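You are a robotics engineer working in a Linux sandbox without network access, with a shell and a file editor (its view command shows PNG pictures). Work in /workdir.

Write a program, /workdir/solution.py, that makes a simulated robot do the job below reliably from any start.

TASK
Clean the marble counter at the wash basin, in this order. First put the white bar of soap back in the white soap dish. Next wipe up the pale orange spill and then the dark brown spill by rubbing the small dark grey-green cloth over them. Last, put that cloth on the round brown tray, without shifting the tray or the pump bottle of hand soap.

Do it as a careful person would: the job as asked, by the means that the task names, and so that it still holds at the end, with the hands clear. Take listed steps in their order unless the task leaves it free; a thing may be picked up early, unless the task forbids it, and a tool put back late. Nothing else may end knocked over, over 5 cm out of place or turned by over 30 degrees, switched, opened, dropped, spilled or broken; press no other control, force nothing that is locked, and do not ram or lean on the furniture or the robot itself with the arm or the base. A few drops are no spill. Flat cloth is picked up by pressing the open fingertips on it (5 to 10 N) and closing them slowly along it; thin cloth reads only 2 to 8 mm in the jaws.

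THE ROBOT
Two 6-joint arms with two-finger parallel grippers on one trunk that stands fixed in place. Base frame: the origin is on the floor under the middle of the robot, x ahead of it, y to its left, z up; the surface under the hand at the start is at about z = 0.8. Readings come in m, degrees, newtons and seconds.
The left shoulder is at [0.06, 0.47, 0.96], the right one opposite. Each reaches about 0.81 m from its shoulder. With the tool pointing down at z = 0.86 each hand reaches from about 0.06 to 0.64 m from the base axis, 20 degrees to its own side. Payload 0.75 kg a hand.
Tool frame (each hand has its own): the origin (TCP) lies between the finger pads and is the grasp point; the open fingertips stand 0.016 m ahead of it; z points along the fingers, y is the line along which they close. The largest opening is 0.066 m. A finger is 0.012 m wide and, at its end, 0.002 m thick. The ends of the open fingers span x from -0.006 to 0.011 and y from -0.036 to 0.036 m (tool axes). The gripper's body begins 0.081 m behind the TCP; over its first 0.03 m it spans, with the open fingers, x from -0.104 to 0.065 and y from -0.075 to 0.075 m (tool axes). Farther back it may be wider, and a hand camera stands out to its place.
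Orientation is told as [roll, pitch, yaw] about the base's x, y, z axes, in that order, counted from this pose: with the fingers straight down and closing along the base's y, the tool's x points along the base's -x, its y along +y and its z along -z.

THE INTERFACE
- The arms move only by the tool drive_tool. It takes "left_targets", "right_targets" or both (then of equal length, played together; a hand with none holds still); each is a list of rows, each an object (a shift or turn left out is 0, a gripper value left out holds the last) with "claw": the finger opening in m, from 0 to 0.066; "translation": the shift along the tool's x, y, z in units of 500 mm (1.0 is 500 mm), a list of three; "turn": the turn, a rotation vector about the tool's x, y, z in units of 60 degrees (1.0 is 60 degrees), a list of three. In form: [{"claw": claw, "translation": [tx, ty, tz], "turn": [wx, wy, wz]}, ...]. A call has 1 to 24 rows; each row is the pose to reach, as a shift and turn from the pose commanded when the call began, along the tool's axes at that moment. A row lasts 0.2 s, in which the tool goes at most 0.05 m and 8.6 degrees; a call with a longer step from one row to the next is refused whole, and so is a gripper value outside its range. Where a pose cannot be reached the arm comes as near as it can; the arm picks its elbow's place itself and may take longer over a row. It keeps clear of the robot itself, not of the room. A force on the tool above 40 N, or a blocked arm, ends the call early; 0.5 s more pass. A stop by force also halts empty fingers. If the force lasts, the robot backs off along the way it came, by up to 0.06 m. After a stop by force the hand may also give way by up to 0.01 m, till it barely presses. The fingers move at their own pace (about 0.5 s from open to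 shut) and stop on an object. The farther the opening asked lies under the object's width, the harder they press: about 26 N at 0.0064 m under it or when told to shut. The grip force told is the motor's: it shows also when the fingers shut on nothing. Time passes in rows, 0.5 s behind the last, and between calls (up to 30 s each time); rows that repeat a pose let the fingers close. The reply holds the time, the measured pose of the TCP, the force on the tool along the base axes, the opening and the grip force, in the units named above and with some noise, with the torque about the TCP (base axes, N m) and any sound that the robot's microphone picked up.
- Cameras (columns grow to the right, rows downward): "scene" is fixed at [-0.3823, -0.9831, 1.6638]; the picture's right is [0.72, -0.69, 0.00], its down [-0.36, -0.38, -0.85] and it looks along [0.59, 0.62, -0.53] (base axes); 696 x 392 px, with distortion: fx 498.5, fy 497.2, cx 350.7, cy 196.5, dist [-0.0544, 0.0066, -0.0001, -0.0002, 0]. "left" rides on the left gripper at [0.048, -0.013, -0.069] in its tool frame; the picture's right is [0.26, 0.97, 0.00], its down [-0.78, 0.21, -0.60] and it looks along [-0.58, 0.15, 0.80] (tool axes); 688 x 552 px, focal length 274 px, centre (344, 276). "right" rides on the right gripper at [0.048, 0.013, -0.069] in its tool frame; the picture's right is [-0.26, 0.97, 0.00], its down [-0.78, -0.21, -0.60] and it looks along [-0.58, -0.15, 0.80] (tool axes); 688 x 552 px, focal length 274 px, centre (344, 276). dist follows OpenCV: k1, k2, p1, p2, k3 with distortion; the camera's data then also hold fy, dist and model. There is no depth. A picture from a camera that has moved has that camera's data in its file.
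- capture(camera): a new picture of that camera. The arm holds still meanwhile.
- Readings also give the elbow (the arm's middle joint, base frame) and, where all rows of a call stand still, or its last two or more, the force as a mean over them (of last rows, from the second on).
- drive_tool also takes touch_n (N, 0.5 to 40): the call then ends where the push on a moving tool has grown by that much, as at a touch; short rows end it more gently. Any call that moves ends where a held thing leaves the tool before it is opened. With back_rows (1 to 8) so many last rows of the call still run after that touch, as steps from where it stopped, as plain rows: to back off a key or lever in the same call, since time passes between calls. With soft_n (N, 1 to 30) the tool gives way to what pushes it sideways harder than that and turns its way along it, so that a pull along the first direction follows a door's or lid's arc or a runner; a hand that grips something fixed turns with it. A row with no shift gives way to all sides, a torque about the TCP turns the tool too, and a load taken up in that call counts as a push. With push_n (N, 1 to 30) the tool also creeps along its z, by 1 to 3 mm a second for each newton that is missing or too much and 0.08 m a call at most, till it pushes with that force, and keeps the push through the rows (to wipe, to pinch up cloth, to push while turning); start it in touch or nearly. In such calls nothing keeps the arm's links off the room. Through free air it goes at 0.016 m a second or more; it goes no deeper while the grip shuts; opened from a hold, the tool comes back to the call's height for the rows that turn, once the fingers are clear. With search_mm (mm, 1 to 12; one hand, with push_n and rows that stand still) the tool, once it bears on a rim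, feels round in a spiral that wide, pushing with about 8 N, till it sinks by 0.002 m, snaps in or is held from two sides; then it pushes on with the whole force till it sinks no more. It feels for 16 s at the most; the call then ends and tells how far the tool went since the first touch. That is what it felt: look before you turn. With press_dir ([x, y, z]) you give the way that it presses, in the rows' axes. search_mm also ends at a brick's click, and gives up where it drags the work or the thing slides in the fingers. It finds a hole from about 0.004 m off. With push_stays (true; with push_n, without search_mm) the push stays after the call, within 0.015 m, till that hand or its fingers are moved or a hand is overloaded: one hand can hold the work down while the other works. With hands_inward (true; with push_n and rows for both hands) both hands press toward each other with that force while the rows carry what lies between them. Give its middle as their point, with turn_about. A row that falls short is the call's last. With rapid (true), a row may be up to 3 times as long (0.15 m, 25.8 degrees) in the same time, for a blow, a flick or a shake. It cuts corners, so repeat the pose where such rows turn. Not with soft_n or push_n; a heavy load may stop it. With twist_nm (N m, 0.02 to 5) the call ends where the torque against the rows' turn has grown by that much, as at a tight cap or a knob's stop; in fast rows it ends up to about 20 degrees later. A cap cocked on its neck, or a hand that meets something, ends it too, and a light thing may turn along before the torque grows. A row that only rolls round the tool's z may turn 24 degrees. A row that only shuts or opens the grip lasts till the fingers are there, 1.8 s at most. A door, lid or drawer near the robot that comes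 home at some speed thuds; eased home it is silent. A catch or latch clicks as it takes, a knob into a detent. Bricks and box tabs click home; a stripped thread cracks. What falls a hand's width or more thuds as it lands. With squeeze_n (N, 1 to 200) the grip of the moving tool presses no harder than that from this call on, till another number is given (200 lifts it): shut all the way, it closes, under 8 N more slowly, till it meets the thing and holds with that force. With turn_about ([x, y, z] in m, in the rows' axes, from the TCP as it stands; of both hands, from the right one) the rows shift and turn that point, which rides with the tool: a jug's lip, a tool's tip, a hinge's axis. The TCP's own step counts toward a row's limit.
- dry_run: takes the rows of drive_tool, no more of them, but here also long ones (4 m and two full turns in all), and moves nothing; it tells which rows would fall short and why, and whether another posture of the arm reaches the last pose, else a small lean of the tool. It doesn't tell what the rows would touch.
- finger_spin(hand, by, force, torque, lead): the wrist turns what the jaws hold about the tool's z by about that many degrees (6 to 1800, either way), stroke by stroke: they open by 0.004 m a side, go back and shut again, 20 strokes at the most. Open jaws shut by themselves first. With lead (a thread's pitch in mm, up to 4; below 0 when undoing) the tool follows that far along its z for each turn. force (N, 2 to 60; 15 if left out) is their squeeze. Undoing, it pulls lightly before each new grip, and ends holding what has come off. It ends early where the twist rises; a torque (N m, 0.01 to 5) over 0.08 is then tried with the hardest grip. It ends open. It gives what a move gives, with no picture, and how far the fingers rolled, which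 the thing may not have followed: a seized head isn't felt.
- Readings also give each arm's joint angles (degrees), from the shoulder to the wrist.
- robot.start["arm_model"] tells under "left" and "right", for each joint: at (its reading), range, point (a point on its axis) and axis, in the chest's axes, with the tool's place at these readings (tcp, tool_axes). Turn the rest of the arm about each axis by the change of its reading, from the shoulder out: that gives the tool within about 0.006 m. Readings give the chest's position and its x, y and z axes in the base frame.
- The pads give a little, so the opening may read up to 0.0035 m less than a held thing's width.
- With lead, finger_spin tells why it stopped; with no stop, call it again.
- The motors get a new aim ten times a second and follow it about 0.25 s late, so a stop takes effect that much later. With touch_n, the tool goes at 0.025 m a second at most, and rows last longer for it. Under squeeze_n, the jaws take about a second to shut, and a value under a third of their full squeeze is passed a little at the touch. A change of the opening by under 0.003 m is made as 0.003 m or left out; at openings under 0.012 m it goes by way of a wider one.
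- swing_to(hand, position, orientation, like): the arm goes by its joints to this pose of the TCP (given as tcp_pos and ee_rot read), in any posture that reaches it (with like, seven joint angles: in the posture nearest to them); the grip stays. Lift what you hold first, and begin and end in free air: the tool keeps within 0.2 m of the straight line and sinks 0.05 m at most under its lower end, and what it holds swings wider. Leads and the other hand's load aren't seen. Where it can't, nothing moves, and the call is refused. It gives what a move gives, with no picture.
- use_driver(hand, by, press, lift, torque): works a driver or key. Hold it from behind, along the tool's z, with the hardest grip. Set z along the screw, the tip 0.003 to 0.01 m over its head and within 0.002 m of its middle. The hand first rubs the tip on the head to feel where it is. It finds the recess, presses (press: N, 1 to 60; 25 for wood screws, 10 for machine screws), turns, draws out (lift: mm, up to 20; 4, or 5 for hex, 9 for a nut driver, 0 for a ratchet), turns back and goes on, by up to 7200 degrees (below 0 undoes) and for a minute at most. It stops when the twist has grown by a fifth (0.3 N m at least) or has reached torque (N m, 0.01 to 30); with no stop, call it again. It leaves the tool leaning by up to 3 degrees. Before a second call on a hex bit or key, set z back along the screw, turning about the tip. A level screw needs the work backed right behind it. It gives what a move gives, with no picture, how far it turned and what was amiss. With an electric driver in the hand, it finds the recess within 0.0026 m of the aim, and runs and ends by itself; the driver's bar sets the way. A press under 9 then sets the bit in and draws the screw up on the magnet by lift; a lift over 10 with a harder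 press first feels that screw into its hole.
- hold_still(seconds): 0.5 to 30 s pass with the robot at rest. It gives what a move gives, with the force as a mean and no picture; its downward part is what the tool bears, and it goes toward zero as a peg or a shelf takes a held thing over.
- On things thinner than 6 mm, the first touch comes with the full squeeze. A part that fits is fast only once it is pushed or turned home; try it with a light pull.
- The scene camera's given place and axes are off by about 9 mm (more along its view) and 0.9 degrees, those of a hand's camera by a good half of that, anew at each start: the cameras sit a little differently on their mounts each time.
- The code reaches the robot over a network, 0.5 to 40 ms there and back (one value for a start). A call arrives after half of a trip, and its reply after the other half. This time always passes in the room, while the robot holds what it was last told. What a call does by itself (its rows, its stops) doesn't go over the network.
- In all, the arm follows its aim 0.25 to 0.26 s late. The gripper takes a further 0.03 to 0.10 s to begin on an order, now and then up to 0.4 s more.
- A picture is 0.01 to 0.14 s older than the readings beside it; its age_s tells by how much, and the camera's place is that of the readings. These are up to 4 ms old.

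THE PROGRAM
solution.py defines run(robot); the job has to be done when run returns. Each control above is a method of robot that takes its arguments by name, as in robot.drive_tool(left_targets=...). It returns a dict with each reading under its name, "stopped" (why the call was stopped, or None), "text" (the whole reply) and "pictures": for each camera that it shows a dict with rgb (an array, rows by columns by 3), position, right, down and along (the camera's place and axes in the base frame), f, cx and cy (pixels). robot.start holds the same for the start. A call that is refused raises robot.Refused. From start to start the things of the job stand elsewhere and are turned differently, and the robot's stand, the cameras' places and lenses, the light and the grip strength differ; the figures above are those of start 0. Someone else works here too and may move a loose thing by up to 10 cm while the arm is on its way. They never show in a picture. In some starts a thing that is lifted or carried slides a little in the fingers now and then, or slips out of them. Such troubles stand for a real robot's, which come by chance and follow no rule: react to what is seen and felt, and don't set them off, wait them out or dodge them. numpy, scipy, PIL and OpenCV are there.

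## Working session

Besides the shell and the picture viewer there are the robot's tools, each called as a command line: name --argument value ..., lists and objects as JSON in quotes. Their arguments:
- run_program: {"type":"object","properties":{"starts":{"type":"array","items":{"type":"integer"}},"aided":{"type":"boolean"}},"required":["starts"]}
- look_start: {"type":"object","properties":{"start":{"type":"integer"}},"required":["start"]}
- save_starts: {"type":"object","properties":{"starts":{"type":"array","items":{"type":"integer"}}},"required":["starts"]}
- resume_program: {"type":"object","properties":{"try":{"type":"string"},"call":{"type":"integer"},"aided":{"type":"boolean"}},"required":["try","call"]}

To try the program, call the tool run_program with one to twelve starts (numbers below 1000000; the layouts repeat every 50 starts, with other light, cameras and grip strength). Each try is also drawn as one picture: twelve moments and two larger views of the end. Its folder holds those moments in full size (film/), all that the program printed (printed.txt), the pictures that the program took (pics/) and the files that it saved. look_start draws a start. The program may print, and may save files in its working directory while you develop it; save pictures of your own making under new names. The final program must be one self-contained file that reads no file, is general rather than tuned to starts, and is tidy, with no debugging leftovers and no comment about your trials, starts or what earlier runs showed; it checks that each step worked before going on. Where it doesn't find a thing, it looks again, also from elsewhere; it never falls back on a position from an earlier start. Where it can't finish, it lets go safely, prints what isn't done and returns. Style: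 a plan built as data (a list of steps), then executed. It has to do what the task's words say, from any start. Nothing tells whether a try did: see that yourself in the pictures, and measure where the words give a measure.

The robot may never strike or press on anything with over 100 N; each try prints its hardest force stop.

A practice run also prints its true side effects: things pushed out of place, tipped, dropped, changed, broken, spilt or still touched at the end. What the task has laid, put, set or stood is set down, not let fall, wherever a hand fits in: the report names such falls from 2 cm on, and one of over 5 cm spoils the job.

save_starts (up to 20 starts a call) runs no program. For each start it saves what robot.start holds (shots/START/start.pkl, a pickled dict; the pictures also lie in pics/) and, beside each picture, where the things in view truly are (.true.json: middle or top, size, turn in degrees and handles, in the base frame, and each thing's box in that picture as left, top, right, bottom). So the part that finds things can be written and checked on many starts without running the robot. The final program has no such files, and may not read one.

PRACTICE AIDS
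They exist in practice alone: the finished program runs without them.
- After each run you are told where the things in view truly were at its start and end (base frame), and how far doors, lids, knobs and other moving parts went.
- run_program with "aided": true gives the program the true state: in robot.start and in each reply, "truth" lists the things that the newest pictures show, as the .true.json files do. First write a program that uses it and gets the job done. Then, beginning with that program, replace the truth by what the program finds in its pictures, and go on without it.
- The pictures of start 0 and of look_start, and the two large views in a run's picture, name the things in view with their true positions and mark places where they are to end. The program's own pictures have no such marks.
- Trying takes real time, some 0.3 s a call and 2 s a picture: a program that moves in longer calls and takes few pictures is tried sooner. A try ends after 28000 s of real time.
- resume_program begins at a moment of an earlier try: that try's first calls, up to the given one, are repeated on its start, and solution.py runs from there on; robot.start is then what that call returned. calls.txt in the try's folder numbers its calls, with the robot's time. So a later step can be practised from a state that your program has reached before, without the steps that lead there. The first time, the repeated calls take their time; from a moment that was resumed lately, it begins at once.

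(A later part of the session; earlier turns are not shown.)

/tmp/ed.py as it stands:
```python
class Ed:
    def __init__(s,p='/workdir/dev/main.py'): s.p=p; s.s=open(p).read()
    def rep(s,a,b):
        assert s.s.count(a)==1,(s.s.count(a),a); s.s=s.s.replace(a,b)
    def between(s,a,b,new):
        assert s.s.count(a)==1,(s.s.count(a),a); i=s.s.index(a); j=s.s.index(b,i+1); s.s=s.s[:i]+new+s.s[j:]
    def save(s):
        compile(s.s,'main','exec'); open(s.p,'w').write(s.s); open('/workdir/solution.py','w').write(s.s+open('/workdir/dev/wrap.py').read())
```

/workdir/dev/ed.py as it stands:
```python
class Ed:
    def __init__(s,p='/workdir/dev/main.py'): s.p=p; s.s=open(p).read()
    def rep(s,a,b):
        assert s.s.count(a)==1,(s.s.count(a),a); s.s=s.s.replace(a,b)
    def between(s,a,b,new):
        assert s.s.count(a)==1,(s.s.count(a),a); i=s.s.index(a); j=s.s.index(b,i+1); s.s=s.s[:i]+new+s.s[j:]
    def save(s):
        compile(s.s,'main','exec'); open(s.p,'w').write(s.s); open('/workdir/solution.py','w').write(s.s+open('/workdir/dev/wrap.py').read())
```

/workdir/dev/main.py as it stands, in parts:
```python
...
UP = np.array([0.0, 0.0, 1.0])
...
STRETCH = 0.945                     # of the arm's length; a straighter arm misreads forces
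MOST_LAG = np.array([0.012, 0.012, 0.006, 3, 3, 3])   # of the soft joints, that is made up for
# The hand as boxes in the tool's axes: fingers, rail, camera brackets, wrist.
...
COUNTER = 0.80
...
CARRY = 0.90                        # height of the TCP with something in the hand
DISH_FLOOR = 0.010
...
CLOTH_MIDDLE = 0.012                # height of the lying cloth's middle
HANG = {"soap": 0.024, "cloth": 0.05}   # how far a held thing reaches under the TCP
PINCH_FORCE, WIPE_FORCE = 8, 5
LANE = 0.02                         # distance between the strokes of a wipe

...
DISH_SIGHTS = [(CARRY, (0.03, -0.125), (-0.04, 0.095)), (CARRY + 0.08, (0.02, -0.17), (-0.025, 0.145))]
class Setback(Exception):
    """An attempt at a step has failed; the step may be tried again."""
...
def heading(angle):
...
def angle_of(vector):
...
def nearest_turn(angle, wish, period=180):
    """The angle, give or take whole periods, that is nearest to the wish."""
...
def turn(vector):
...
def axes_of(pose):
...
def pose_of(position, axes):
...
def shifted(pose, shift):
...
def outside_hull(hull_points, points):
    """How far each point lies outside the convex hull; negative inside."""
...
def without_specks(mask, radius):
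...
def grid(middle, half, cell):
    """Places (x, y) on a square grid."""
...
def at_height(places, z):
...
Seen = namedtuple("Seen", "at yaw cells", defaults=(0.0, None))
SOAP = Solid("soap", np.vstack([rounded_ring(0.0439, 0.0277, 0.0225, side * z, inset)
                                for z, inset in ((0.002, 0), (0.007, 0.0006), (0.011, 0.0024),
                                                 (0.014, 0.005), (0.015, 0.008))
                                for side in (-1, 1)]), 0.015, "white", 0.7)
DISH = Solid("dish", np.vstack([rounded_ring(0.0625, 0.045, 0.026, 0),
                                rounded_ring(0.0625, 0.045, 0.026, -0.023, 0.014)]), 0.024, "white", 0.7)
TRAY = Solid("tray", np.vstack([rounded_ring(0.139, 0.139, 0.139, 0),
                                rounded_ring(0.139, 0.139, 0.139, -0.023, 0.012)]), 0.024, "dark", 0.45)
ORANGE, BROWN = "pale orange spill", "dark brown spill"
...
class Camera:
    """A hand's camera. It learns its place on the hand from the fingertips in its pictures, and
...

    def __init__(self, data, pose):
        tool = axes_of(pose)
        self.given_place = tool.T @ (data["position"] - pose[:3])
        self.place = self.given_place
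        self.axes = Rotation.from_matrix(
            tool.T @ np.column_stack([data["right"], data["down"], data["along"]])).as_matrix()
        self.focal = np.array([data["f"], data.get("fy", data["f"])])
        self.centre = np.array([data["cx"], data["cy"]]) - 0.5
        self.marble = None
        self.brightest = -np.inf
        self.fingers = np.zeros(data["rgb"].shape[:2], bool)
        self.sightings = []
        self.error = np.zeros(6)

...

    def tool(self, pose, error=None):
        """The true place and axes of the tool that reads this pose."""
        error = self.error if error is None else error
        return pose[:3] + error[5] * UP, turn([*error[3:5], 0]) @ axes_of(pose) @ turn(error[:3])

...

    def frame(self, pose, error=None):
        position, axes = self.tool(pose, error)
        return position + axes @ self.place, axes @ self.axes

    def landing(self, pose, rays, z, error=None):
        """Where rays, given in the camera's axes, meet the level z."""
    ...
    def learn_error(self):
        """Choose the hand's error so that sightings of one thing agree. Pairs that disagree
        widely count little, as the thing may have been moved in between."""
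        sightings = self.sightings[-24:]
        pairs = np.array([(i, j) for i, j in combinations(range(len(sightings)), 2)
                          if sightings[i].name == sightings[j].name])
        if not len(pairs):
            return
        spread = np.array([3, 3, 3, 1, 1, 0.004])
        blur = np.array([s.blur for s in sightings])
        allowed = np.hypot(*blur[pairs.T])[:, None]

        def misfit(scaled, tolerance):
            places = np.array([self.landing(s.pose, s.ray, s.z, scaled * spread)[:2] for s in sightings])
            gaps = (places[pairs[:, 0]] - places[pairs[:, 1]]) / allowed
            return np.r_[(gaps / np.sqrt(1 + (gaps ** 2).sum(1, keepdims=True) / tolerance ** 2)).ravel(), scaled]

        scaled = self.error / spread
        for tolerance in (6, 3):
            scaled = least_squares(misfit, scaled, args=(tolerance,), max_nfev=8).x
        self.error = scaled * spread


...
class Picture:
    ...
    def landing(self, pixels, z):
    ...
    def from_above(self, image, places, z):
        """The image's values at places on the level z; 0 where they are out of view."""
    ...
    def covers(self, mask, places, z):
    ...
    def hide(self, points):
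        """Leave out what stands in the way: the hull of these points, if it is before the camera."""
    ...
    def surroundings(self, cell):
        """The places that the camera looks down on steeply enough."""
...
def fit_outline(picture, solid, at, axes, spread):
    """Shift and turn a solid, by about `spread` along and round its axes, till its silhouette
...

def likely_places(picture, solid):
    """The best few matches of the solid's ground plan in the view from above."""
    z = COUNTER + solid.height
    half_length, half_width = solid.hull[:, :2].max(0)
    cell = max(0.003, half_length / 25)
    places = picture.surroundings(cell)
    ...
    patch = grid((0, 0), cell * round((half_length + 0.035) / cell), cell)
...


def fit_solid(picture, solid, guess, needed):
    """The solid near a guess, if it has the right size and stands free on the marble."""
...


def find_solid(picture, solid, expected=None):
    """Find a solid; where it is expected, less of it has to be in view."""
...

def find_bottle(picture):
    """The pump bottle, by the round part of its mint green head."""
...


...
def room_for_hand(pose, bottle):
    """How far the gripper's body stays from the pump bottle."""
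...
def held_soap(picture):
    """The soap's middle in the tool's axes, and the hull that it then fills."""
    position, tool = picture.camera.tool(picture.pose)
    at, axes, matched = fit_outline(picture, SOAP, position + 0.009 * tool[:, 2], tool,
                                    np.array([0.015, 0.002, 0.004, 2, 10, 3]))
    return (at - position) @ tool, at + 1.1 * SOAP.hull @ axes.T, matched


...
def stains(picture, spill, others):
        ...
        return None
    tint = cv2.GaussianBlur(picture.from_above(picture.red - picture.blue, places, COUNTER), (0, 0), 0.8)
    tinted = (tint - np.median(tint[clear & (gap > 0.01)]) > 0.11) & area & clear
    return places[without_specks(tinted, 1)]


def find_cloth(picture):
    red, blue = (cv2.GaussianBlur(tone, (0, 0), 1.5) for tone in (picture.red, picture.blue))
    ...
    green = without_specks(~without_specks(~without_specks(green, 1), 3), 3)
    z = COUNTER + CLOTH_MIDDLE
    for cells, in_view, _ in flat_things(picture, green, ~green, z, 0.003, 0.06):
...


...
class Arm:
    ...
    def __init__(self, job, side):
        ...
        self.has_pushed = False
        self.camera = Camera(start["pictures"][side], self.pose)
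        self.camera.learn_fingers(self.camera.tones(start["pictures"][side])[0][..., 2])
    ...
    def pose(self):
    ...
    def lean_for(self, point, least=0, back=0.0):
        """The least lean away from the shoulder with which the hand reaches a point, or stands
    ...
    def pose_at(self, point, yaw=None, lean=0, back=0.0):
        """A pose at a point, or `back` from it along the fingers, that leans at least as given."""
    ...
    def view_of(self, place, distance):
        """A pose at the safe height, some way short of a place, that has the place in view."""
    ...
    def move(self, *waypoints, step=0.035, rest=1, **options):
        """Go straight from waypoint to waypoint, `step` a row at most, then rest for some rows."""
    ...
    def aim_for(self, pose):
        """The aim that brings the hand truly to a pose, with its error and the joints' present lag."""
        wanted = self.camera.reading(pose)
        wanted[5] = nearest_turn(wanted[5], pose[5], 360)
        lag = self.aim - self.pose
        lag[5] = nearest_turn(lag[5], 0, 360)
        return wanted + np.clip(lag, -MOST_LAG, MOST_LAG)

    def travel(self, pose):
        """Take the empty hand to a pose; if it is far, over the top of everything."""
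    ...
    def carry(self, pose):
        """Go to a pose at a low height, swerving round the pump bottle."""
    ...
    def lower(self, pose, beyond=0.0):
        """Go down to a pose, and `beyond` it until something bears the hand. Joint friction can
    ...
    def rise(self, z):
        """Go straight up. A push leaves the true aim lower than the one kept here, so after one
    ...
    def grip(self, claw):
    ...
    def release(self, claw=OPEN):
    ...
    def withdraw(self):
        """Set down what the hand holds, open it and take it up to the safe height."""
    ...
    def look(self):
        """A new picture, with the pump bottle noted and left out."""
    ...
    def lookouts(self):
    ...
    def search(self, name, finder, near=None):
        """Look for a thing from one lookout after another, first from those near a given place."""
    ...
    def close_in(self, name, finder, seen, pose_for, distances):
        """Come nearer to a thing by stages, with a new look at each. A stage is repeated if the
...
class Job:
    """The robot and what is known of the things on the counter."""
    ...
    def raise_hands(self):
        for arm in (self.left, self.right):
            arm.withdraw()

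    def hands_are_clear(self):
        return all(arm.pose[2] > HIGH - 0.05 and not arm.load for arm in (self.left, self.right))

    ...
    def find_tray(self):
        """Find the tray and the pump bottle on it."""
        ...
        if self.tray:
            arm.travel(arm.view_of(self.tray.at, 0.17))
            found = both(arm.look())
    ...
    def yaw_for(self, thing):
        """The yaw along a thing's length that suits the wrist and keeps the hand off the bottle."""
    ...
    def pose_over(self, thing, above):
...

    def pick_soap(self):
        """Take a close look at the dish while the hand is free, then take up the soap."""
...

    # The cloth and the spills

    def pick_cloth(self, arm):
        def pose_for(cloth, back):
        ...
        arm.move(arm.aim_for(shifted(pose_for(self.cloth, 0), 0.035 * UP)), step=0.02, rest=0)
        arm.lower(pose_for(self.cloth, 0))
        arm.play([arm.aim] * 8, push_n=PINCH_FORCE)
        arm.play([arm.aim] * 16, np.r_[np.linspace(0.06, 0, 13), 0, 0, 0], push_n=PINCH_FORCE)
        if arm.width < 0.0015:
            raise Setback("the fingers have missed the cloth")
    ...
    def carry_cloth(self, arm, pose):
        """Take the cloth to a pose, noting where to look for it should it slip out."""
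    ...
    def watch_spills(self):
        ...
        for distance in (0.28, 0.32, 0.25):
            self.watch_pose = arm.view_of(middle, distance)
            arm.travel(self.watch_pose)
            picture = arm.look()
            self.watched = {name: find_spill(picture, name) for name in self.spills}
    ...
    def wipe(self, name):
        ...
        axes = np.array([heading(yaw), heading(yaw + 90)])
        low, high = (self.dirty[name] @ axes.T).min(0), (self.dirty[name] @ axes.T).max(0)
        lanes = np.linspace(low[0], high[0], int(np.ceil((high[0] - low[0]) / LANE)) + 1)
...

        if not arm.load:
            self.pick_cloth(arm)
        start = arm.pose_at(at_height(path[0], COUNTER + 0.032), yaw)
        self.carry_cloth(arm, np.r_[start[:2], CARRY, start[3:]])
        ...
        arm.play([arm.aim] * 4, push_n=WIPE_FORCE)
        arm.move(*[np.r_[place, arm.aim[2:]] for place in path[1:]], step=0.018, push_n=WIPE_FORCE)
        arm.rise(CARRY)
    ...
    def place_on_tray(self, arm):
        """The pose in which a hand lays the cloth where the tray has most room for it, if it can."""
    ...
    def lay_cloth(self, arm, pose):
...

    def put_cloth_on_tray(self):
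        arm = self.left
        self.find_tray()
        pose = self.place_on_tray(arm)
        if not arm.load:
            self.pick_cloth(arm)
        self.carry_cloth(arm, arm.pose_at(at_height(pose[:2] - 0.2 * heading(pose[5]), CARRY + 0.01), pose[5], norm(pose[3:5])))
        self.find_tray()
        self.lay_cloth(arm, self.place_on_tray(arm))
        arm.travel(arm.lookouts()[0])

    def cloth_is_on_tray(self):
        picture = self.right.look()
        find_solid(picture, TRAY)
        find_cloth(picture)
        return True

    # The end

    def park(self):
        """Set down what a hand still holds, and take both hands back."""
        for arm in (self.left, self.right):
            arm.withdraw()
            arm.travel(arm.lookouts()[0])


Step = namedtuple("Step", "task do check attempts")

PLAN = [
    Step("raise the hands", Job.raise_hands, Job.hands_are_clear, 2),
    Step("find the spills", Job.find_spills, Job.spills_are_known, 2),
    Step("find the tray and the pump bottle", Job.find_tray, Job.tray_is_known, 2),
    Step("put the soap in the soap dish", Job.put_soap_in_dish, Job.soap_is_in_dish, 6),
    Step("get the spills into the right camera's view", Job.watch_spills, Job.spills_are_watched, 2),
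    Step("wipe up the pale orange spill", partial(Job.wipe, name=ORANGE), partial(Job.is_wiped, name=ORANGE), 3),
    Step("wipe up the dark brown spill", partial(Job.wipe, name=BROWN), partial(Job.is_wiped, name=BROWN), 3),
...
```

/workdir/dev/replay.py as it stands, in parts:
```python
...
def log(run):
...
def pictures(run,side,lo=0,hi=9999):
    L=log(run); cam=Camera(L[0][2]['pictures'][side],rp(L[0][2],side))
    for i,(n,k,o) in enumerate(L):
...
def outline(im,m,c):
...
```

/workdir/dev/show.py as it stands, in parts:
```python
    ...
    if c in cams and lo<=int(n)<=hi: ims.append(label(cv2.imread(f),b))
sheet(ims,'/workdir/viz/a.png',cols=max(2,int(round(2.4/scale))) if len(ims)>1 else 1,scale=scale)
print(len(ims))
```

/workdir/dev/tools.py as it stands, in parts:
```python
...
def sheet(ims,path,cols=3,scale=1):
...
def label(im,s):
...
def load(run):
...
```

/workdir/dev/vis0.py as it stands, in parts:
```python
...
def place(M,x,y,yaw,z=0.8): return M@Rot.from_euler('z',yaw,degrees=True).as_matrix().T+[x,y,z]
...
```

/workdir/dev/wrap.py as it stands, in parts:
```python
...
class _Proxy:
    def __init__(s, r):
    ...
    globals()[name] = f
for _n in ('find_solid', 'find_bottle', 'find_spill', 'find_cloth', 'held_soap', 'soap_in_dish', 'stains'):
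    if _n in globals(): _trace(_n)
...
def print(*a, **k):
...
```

```bash
cd /workdir; /tmp/py - <<'EOF'
from replay import *
import re
ims=[]
for s in (2,3,5):
    t=open(f'runs/009_start{s}/out.txt').read(); n=int(re.findall(r'#(\d+) capture',t[:t.index('>>>')])[-1])
    ps=list(pictures(f'009_start{s}','right',0,n+2))
    for i,P in ps[-3:]:
        outline(P.bgr,P.white,(0,255,0)); ims.append(label(P.bgr,f'{s}.{i}'))
sheet(ims,'viz/a.png',3,0.6)
EOF
```

```text
(no output)
```

View /workdir/viz/a.png

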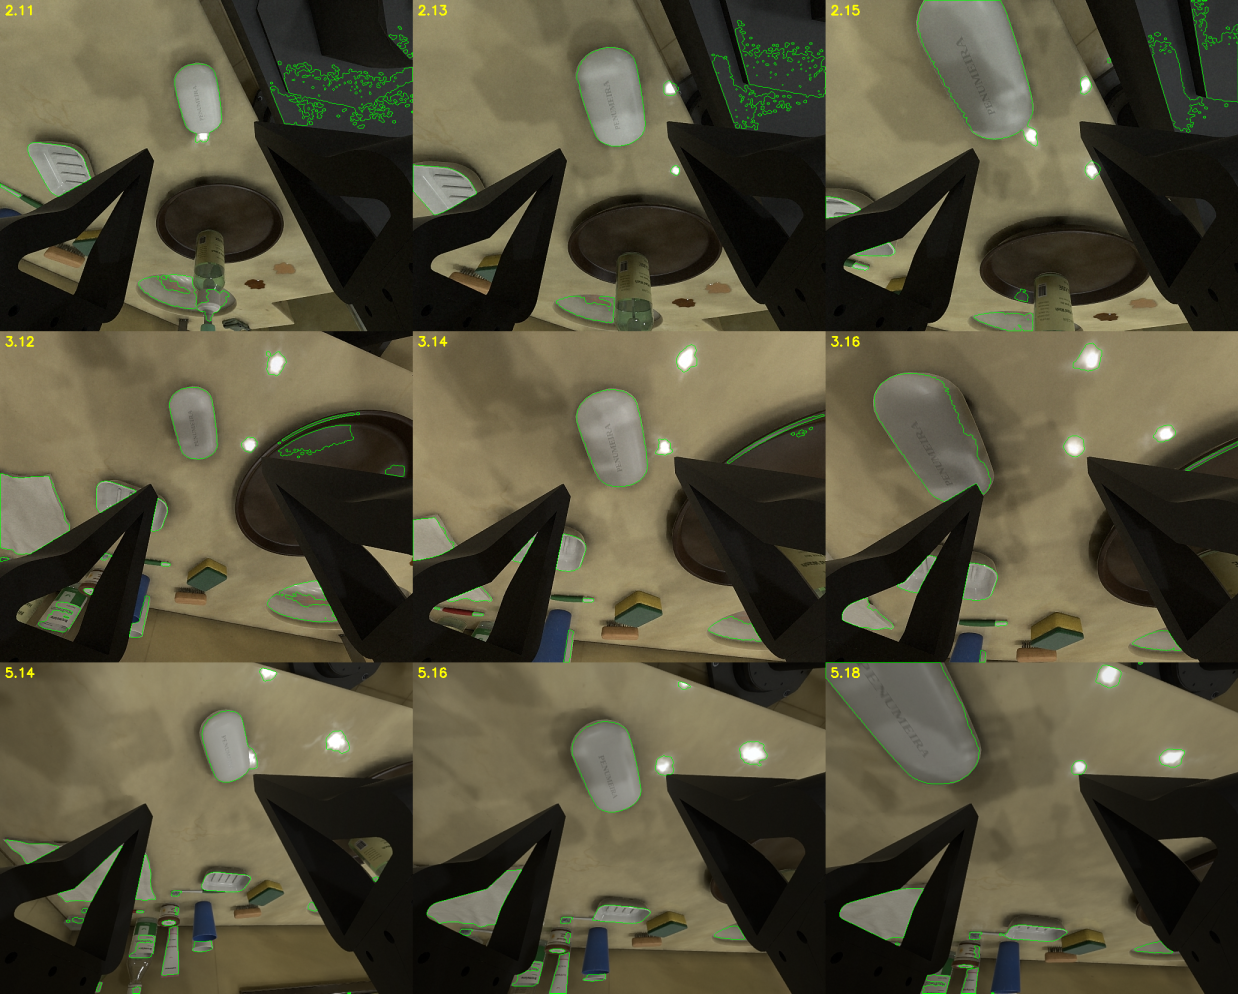

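```bash
cd /workdir; cat > /tmp/a.py <<'EOF'
from replay import *
import re
rows=[[],[],[]]
for s in (1,2,3,4,5,7,9,10):
    t=open(f'runs/009_start{s}/out.txt').read()
    ds=[int(n) for n in re.findall(r'#(\d+) capture right\n(?:.*find_bottle.*\n)?.*find_solid dish \[',t)]
    soaps=[int(n) for n in re.findall(r'#(\d+) capture right\n(?:.*find_bottle.*\n)?.*find_solid soap \[',t)]
    before=max(d for d in ds if d<soaps[-1])
    for i,P in pictures(f'009_start{s}','right'):
        for k,n in enumerate((before,ds[-2],ds[-1])):
            if i==n:
                d=find_solid(P,DISH); P.camera.sightings.clear()
                pl=grid((0,0),0.07,0.001)@np.array([heading(d.yaw),heading(d.yaw+90)])+d.at[:2]
                o=P.camera.frame(P.pose)[0]
                L=P.from_above(P.light,pl,0.824); F=P.from_above(P.light,pl,0.812)
                core=(np.abs(grid((0,0),0.07,0.001))<[0.028,0.012]).all(-1)
                g=np.abs(cv2.GaussianBlur(L,(0,0),1)-cv2.GaussianBlur(L,(0,0),3))
                prof=L[35:106,58:83].mean(1); pr=np.abs(ndimage.gaussian_filter1d(prof,1)-ndimage.gaussian_filter1d(prof,3))[8:-8]
                print(s,i,k,'rib',round(g[core].mean(),4),round(pr.mean(),4),'core',round(np.median(L[core]),2))
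                rows[k].append(cv2.cvtColor(cv2.resize(np.clip(L*200+170,0,255).astype(np.uint8),None,fx=1.4,fy=1.4),cv2.COLOR_GRAY2BGR))
sheet(sum(rows,[]),'viz/a.png',8)
EOF
/tmp/py /tmp/a.py | paste - - -
```

```text
1 9 0 rib 0.0521 0.0475 core 0.14	1 30 1 rib 0.0102 0.0041 core 0.21	1 32 2 rib 0.008 0.0023 core 0.25
2 22 0 rib 0.0371 0.0347 core 0.07	2 42 1 rib 0.0099 0.0029 core 0.17	2 44 2 rib 0.0074 0.0019 core 0.28
3 23 0 rib 0.0447 0.044 core 0.07	3 43 1 rib 0.0105 0.0042 core 0.06	3 45 2 rib 0.0083 0.0027 core 0.11
4 14 0 rib 0.0485 0.047 core 0.22	4 36 1 rib 0.008 0.0028 core 0.22	4 38 2 rib 0.0065 0.0016 core 0.23
5 25 0 rib 0.0391 0.038 core 0.16	5 45 1 rib 0.0102 0.0034 core 0.21	5 47 2 rib 0.008 0.0021 core 0.24
7 12 0 rib 0.0356 0.0349 core 0.13	7 32 1 rib 0.0085 0.003 core 0.2	7 34 2 rib 0.0077 0.0022 core 0.23
9 10 0 rib 0.0331 0.0319 core 0.23	9 30 1 rib 0.0096 0.0043 core 0.22	9 32 2 rib 0.0062 0.0016 core 0.33
10 10 0 rib 0.0337 0.0334 core 0.17	10 30 1 rib 0.0071 0.0022 core 0.23	10 32 2 rib 0.0068 0.0018 core 0.23
```

View /workdir/viz/a.png

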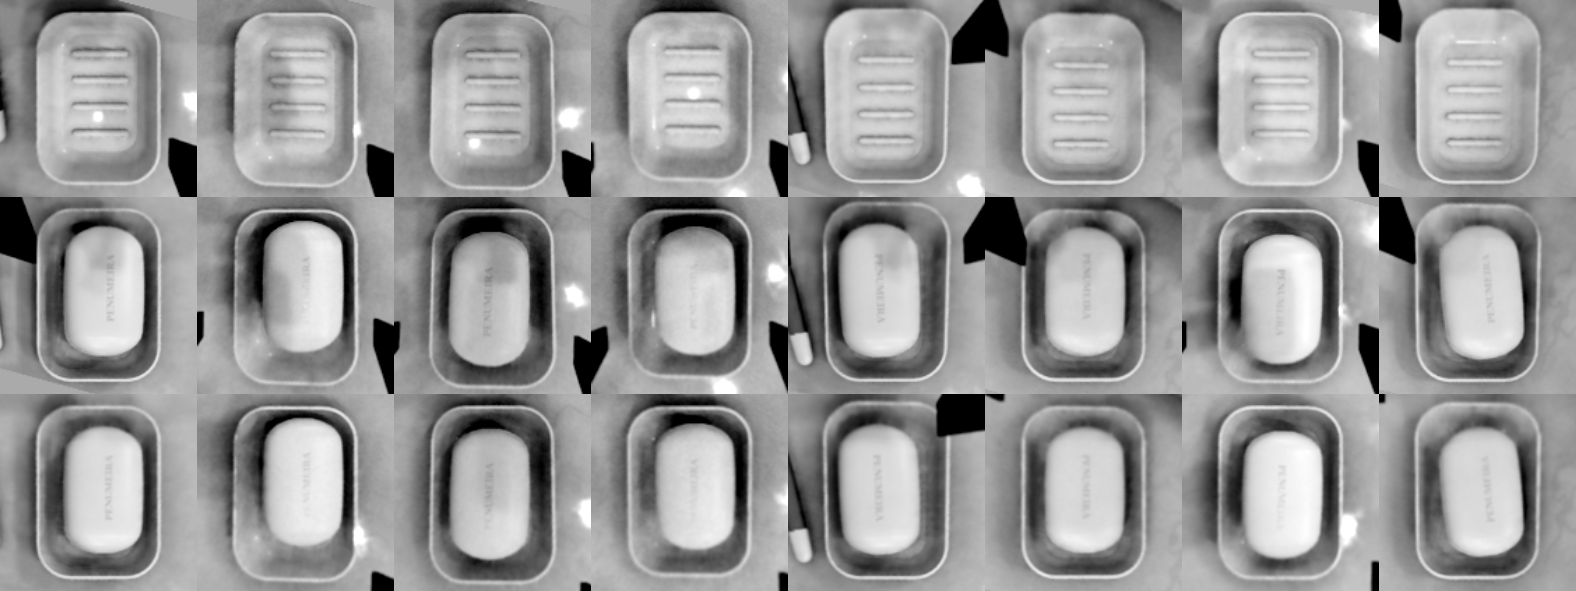

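```bash
cd /workdir; /tmp/py - <<'EOF'
from ed import Ed
e=Ed()
e.between("def likely_places(","def fit_solid(",'''def match_plan(evidence, cell, solid, inner, outer):
    """For each place in a view from above, the most by which the evidence in a band inside the
    solid's ground plan exceeds that in a band round it, and the yaw that gives it."""
    half_length, half_width = solid.hull[:, :2].max(0)
    patch = grid((0, 0), cell * round((half_length + 0.035) / cell), cell)
    score, yaws = np.full(evidence.shape, -2.0), np.zeros(evidence.shape)
    for yaw in range(0, 180, 6) if half_length > half_width else [0]:
        gap = outside_hull((solid.hull @ turn([0, 0, yaw]).T)[:, :2], patch)
        inside, ring = ((gap > low) & (gap < high) for low, high in (inner, outer))
        match = cv2.filter2D(evidence, -1, inside / inside.sum() - ring / ring.sum(), borderType=cv2.BORDER_CONSTANT)
        yaws[match > score] = yaw
        score = np.maximum(score, match)
    return score, yaws


def likely_places(picture, solid):
    """The few places where the solid's colour has most nearly its shape."""
    z, half_length = COUNTER + solid.height, solid.hull[:, 0].max()
    cell = max(0.003, half_length / 25)
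    places = picture.surroundings(cell)
    evidence = picture.from_above((2.0 * getattr(picture, solid.colour) - 1) * ~picture.hidden, places, z)
    score, yaws = match_plan(evidence, cell, solid, (-1, -0.003), (0.007, 0.018))
    for _ in range(3):
        best = np.unravel_index(score.argmax(), score.shape)
        if score[best] > 0.9:
            yield Seen(at_height(places[best], z), yaws[best])
        score[norm(places - places[best], axis=-1) < half_length] = -2


''')
e.rep("def find_bottle(",'''def soap_on_dish(picture, dish):
    """The soap in or on the dish, where white lies on white, by the shade round its bright face."""
    cell, z = 0.002, COUNTER + DISH_FLOOR + SOAP.height
    places = grid(dish.at, 0.14, cell)
    light = picture.from_above(np.clip(picture.light, -0.6, 0.35) * ~picture.hidden, places, z + 0.005)
    score, yaws = match_plan(light, cell, SOAP, (-0.008, -0.002), (0.002, 0.007))
    white = picture.from_above(picture.white, places, z)
    score[(cv2.blur(white, (19, 19)) < 0.9) | (norm(places - dish.at[:2], axis=-1) > 0.09)] = 0
    best = np.unravel_index(score.argmax(), score.shape)
    return Seen(at_height(places[best], z), yaws[best], score[best])


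def find_bottle(''')
e.rep("spread = np.array([3, 3, 3, 1, 1, 0.004])","spread = HAND_ERROR")
e.rep("MOST_LAG =","HAND_ERROR = np.array([3, 3, 3, 1, 1, 0.004])   # usual: turn about tool's axes, tilt, height\nMOST_LAG =")
e.save()
EOF
cat > /tmp/a.py <<'EOF'
from replay import *
import re
for s in (1,2,3,4,5,7,9,10):
    row=[]
    for i,P in pictures(f'009_start{s}','right'):
        if P.pose[2]<1.0 and P.hidden.mean()>0:
            d=find_solid(P,DISH); P.camera.sightings.clear()
            if d and norm(d.at[:2]-P.pose[:2])<0.05:
                x=soap_on_dish(P,d); row.append(f"{i}:{x.cells:.2f}({(x.at[0]-d.at[0])*1e3:.0f},{(x.at[1]-d.at[1])*1e3:.0f},{nearest_turn(x.yaw-d.yaw,0):.0f})")
    print(s,*row)
EOF
/tmp/py /tmp/a.py
cat > /tmp/b.py <<'EOF'
from replay import *
import main, copy
truth={1:((.319,-.542),(.595,-.465)),2:((.257,-.472),(.526,-.501)),3:((.376,-.45),(.545,-.524)),4:((.428,-.496),(.593,-.461)),5:((.337,-.558),(.657,-.472)),7:((.416,-.507),(.556,-.608)),9:((.297,-.562),(.511,-.519)),10:((.395,-.386),(.526,-.491))}
S={}
for s in truth:
    for i,P in pictures(f'009_start{s}','right'):
        if P.camera.fingers.any():
            for so in (DISH,SOAP): 
                if (P.hidden==P.camera.fingers)[2:-2,2:-2].all(): find_solid(P,so)
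    S[s]=(P.camera,list(P.camera.sightings))
pickle.dump(S,open('/tmp/S.pkl','wb'))
EOF
/tmp/py /tmp/b.py
cat > /tmp/c.py <<'EOF'
from replay import *
import main
truth={1:((.319,-.542),(.595,-.465)),2:((.257,-.472),(.526,-.501)),3:((.376,-.45),(.545,-.524)),4:((.428,-.496),(.593,-.461)),5:((.337,-.558),(.657,-.472)),7:((.416,-.507),(.556,-.608)),9:((.297,-.562),(.511,-.519)),10:((.395,-.386),(.526,-.491))}
S=pickle.load(open('/tmp/S.pkl','rb'))
for prior in ([3,3,3,1,1,.004],[3,3,3,2,2,.004],[3,3,3,3,3,.004],[2,2,3,3,3,.003],[1,1,3,3,3,.003],[1.5,1.5,3,4,4,.002]):
    main.HAND_ERROR=np.array(prior); E=[];F=[]
    for s,(cam,sg) in S.items():
        cam.error=np.zeros(6); cam.sightings=[]
        for x in sg:
            cam.sightings.append(x); cam.learn_error()
            e=cam.landing(x.pose,x.ray,x.z)[:2]-truth[s][x.name=='dish']
            if x.pose[2]<1.0 and norm(e)<0.04 and norm(x.pose[:2]-truth[s][x.name=='dish'])<0.05: E.append(norm(e))
        F.append(np.r_[cam.error[:5],cam.error[5]*1e3].round(1))
    print(prior,np.round([np.mean(E)*1e3,np.percentile(E,90)*1e3],1))
    if prior[3]==3 and prior[0]==3: print(np.array(F))
EOF
/tmp/py /tmp/c.py
```

```text
1 7:0.28(14,-18,-4) 9:0.23(14,-20,-10) 30:0.67(-4,0,2) 32:0.68(-4,0,2)
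2 7:0.16(-22,-22,-87) 9:0.15(-10,-18,27) 20:0.25(-2,-24,-3) 22:0.16(0,-20,-3) 42:0.57(-10,-2,-3) 44:0.64(-10,-2,2)
3 8:0.24(12,-18,-7) 10:0.20(12,-18,-12) 21:0.26(12,-20,-7) 23:0.21(12,-20,-12) 43:0.61(0,0,0) 45:0.65(0,0,-1)
4 12:0.32(-2,-32,-89) 14:0.29(-2,-32,-90) 36:0.58(-4,-4,1) 38:0.63(-4,-4,1)
5 10:0.36(-4,-32,-90) 12:0.35(-4,-32,-85) 23:0.28(12,-18,1) 25:0.29(12,-18,-0) 45:0.61(4,-2,1) 47:0.62(4,0,6)
7 10:0.23(18,-24,90) 12:0.23(16,-22,-90) 32:0.59(0,0,0) 34:0.61(0,0,-0)
9 8:0.26(-4,-24,-6) 10:0.23(-6,-24,-6) 30:0.69(-2,2,0) 32:0.73(-2,2,0)
10 8:0.25(22,-8,-4) 10:0.24(22,-8,-5) 30:0.61(-2,0,8) 32:0.62(-4,0,2)
[3, 3, 3, 1, 1, 0.004] [ 6.4 13.3]
[3, 3, 3, 2, 2, 0.004] [ 5.5 10.8]
[3, 3, 3, 3, 3, 0.004] [5.2 9.7]
[[ 0.1 -0.6 -1.4  0.9  0.2  0.5]
 [-1.  -0.7  0.6 -4.1 -0.9 -6.3]
 [ 2.  -2.4 -1.  -5.9  1.4 -7.1]
 [-1.2 -0.4  1.4  2.9 -1.7 -4.4]
 [-0.2 -0.4 -3.5  8.6  0.3  2.2]
 [ 0.5 -0.1 -2.4 -1.7  0.2 -1.7]
 [-0.6 -0.   3.5 -0.8 -0.  -1.3]
 [ 0.5 -0.3 -1.1  3.6  1.9  0.7]]
[2, 2, 3, 3, 3, 0.003] [5.  9.8]
[1, 1, 3, 3, 3, 0.003] [4.6 9.3]
[1.5, 1.5, 3, 4, 4, 0.002] [ 4.8 10.1]
```

```bash
cd /workdir; /tmp/py - <<'EOF'
from ed import Ed
e=Ed()
e.rep('''    return Seen(at_height(places[best], z), yaws[best], score[best])
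''','''    return Seen(at_height(places[best], z), yaws[best]) if score[best] > 0.42 else None
''')
e.rep("HAND_ERROR = np.array([3, 3, 3, 1, 1, 0.004])   # usual: turn about tool's axes, tilt, height\n",
"# How far a hand usually is from its readings: turn about the tool's axes, tilt round and\n# across the arm's direction, height.\nHAND_ERROR = np.array([1.2, 1.2, 3, 4, 2, 0.003])\n")
e.rep('''    def __init__(self, data, pose):
        tool = axes_of(pose)
''','''    def __init__(self, data, pose, shoulder):
        self.shoulder = shoulder
        tool = axes_of(pose)
''')
e.between("    def tool(self, pose","    def frame(",'''    def tilt(self, pose, error):
        bearing = angle_of(pose[:2] - self.shoulder[:2])
        return turn([*error[3] * heading(bearing) + error[4] * heading(bearing + 90), 0])

    def tool(self, pose, error=None):
        """The true place and axes of the tool that reads this pose."""
        error = self.error if error is None else error
        return pose[:3] + error[5] * UP, self.tilt(pose, error) @ axes_of(pose) @ turn(error[:3])

    def reading(self, pose):
        """The pose that the tool reads when it truly stands at this one."""
        wanted = pose_of(pose[:3] - self.error[5] * UP,
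                         self.tilt(pose, self.error).T @ axes_of(pose) @ turn(self.error[:3]).T)
        return np.r_[wanted[:5], nearest_turn(wanted[5], pose[5], 360)]

''')
e.rep('''        spread = HAND_ERROR
''','')
e.rep("s.z, scaled * spread)[:2]","s.z, scaled * HAND_ERROR)[:2]")
e.rep("scaled = self.error / spread","scaled = self.error / HAND_ERROR")
e.rep("        self.error = scaled * spread","        self.error = scaled * HAND_ERROR")
e.rep("max_nfev=8","max_nfev=12")
e.rep('''Camera(start["pictures"][side], self.pose)''','''Camera(start["pictures"][side], self.pose, self.shoulder)''')
e.rep('''        wanted = self.camera.reading(pose)
        wanted[5] = nearest_turn(wanted[5], pose[5], 360)
''','')
e.rep("return wanted + np.clip(lag","return self.camera.reading(pose) + np.clip(lag")
e.rep('''    tint = cv2.GaussianBlur(picture.from_above(picture.red - picture.blue, places, COUNTER), (0, 0), 0.8)
''','''    tint = picture.red - picture.blue + 0.12 * picture.light   # shade alone reddens a little
    tint = cv2.GaussianBlur(picture.from_above(tint, places, COUNTER), (0, 0), 0.8)
''')
e.between("def find_cloth(","    z = COUNTER + CLOTH_MIDDLE",'''def grey_green(picture):
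    red, blue = (cv2.GaussianBlur(tone, (0, 0), 1.5) for tone in (picture.red, picture.blue))
    green = (red < -0.075) & (red > -0.27) & (blue > -0.04) & (blue < 0.17) & (picture.light < -0.1)
    return without_specks(~without_specks(~without_specks(green, 1), 3), 3)


def cloth_share(picture, place):
    """How much of what is in view round a place is cloth."""
    places = grid(place, 0.022, 0.002)
    visible = picture.covers(~picture.hidden, places, place[2])
    return (picture.covers(grey_green(picture), places, place[2]) & visible).sum() / max(visible.sum(), 1)


def find_cloth(picture):
    green = grey_green(picture)
''')
e.between("    def pick_soap(self","    # The cloth and the spills",'''    def locate_soap(self, picture):
        """The soap on the counter, or else on the dish."""
        soap = find_solid(picture, SOAP)
        if soap or not self.dish or norm(self.dish.at[:2] - picture.pose[:2]) > 0.2:
            return soap
        return soap_on_dish(picture, self.dish)

    def inspect_dish(self):
        """Take a close look at the dish, with the hand empty and turned as it will be over it."""
        arm, find_dish = self.right, partial(find_solid, solid=DISH)
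        arm.withdraw()
        dish, self.dish = self.dish or arm.search("soap dish", find_dish), None
        self.dish = arm.close_in("soap dish", find_dish, dish, self.pose_over, (0.17, 0.11, 0.06))

    def pick_soap(self):
        def grasp(soap, above):
            return self.pose_over(soap, HANG["soap"] - SOAP.height + above)

        arm = self.right
        arm.withdraw()
        self.soap = arm.search("soap", self.locate_soap, self.soap)
        self.soap = arm.close_in("soap", self.locate_soap, self.soap, grasp, (0.15, 0.08, 0.04))
        arm.move(arm.aim_for(grasp(self.soap, 0.027)), step=0.01, rest=0)
        if arm.lower(grasp(self.soap, 0)) > 0.012:
            raise Setback("the fingers don't get down beside the soap")
        arm.grip(0)
        if not 0.048 < arm.width < 0.063:
            raise Setback("the fingers have missed the soap")
        arm.load = "soap"

    def sight_dish(self):
        """With the soap in the hand, make sure of the dish from the side that is nearer to the
        shoulder. Returns the soap's middle in the tool's axes."""
        arm = self.right
        for height, *sights in DISH_SIGHTS:
            yaw = self.yaw_for(self.dish)
            places = self.dish.at[:2] + sights @ np.array([heading(yaw), heading(yaw - 90)])
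            poses = [arm.pose_at(at_height(place, height), yaw) for place in places]
            poses = [pose for pose in poses if room_for_hand(pose, self.bottle) > 0.03]
            if poses:
                arm.carry(min(poses, key=lambda pose: norm(pose[:2] - arm.shoulder[:2])))
                picture = arm.look()
                middle, hull = held_soap(picture)
                picture.hide(hull)
                dish = find_solid(picture, DISH, self.dish)
                if dish:
                    if norm(dish.at - self.dish.at) > 0.015 or abs(nearest_turn(dish.yaw - self.dish.yaw, 0)) > 10:
                        self.dish = dish
                    return middle
        self.dish = None
        arm.carry(np.r_[self.soap.at[:2], CARRY, 0, 0, arm.aim[5]])
        raise Setback("the soap dish isn't where it was seen")

    def put_soap_in_dish(self):
        arm = self.right
        if not self.dish:
            self.inspect_dish()
        if not arm.load:
            self.pick_soap()
        arm.rise(CARRY)
        middle = self.sight_dish()
        pose = self.pose_over(self.dish, DISH_FLOOR - DISH.height + HANG["soap"])
        pose = shifted(pose, -axes_of(pose)[:, :2] @ middle[:2])
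        arm.carry(arm.camera.reading(np.r_[pose[:2], CARRY, pose[3:]]))
        arm.move(arm.aim_for(shifted(pose, 0.035 * UP)), step=0.015, rest=0)
        arm.move(arm.aim_for(shifted(pose, 0.02 * UP)), step=0.01, rest=0)
        arm.lower(pose, beyond=0.008)
        arm.release(arm.width + 0.009)
        arm.rise(CARRY + 0.03)
        arm.release()

    def soap_is_in_dish(self):
        arm = self.right
        for above in (0.12, 0.2):
            arm.travel(arm.aim_for(self.pose_over(self.dish, above)))
            picture = arm.look()
            dish = find_solid(picture, DISH, self.dish)
            soap = dish and soap_on_dish(picture, dish)
            if soap and norm(soap.at[:2] - dish.at[:2]) < 0.016 and abs(nearest_turn(soap.yaw - dish.yaw, 0)) < 20:
                return True
        self.soap, self.dish = self.dish, dish or self.dish
        return False

''')
e.rep('''    at, axes, matched = fit_outline(picture, SOAP, position + 0.009 * tool[:, 2], tool,
                                    np.array([0.015, 0.002, 0.004, 2, 10, 3]))
    return (at - position) @ tool, at + 1.1 * SOAP.hull @ axes.T, matched
''','''    at, axes, _ = fit_outline(picture, SOAP, position + (HANG["soap"] - SOAP.height) * tool[:, 2], tool,
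                              np.array([0.015, 0.002, 0.004, 2, 10, 3]))
    return (at - position) @ tool, at + 1.1 * SOAP.hull @ axes.T
''')
e.rep('''        arm.lower(pose_for(self.cloth, 0))
''','''        arm.lower(pose_for(self.cloth, 0))
        if cloth_share(arm.look(), self.cloth.at) < 0.6:
            raise Setback("the cloth isn't under the fingers")
''')
e.rep('''            self.watch_pose = arm.view_of(middle, distance)
            arm.travel(self.watch_pose)
''','''            arm.travel(arm.view_of(middle, distance))
''')
e.between("        low, high = (self.dirty[name]","        if not arm.load:\n            self.pick_cloth(arm)\n        start",'''        dirty = self.dirty[name] @ axes.T
        low, high = dirty.min(0), dirty.max(0)
        lanes = np.linspace(low[0], high[0], int(np.ceil((high[0] - low[0]) / LANE)) + 1)
        path = [np.array([lane, end]) @ axes for lane in (*lanes, *lanes[::-1]) for end in (high[1] + 0.02, low[1] - 0.02)]

''')
e.rep("step=0.018, push_n=WIPE_FORCE","step=0.025, push_n=WIPE_FORCE")
e.rep("LANE = 0.02     ","LANE = 0.025    ")
e.between("    def put_cloth_on_tray","    # The end",'''    def put_cloth_on_tray(self):
        """The left hand does it if it reaches; if not, it passes the cloth on by way of the counter."""
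        if not self.right.load:
            self.find_tray()
        arm = self.left if self.place_on_tray(self.left) is not None and not self.right.load else self.right
        if arm is self.right and (self.left.load or arm.lean_for(self.cloth.at) > 35):
            if not self.left.load:
                self.pick_cloth(self.left)
            self.lay_cloth(self.left, self.left.pose_at(self.spills[ORANGE].at + HANG["cloth"] * UP, lean=20))
        if not arm.load:
            self.pick_cloth(arm)
        if arm is self.left:
            self.carry_cloth(arm, self.short_of(self.room_on_tray(arm), 0.2))
            self.find_tray()
        self.lay_cloth(arm, self.room_on_tray(arm))

    def room_on_tray(self, arm):
        pose = self.place_on_tray(arm)
        if pose is None:
            raise Setback(f"the {arm.side} hand finds no room on the tray")
        return pose

    def short_of(self, pose, distance):
        return np.r_[pose[:2] - distance * heading(pose[5]), CARRY + 0.01, pose[3:]]

    def cloth_is_on_tray(self):
        self.find_tray()
        cloth = find_cloth(self.right.look())
        if not cloth:
            return False
        self.cloth = cloth
        reach = norm(cloth.cells - self.tray.at[:2], axis=1)
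        return norm(cloth.at[:2] - self.tray.at[:2]) < 0.085 and np.mean(reach < TRAY.hull[:, 0].max()) > 0.9

''')
e.rep('''        arm.withdraw()

    def put_cloth''','''        arm.withdraw()
        arm.travel(arm.lookouts()[0])

    def put_cloth''')
e.rep("arm.travel(arm.view_of(self.tray.at, 0.17))","arm.travel(shifted(arm.view_of(self.tray.at, 0.12), 0.06 * UP))")
e.save()
EOF
sed -i "s/cam=Camera(L\[0\]\[2\]\['pictures'\]\[side\],rp(L\[0\]\[2\],side))/cam=Camera(L[0][2]['pictures'][side],rp(L[0][2],side),np.array([0.06,0.47 if side=='left' else -0.47,0.96]))/" dev/replay.py
sed -i "s/'soap_in_dish', 'stains')/'soap_on_dish', 'stains', 'cloth_share')/" dev/wrap.py
cat > /tmp/a.py <<'EOF'
from replay import *
L=log('007')
class R: start=L[0][2]
job=Job(R)
for sh in ((0,0),(.05,0),(0,-.05),(0,.05),(.05,.05),(.05,-.05)):
    job.tray=Seen(np.array([.38+sh[0],-.22+sh[1],.824])); job.bottle=Seen(job.tray.at+[.04,.025,.166])
    for arm in(job.left,job.right):
        p=job.place_on_tray(arm)
        print(sh,arm.side,None if p is None else ((p[:2]-job.tray.at[:2]).round(3),norm(p[3:5]).round(),p[5].round(),room_for_hand(p,job.bottle).round(3),room_for_hand(p+[0,0,.06,0,0,0],job.bottle).round(3)))
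EOF
/tmp/py /tmp/a.py
```

```text
(0, 0) left None
(0, 0) right None
(0.05, 0) left None
(0.05, 0) right None
(0, -0.05) left None
(0, -0.05) right None
(0, 0.05) left None
(0, 0.05) right None
(0.05, 0.05) left None
(0.05, 0.05) right None
(0.05, -0.05) left None
(0.05, -0.05) right None
```

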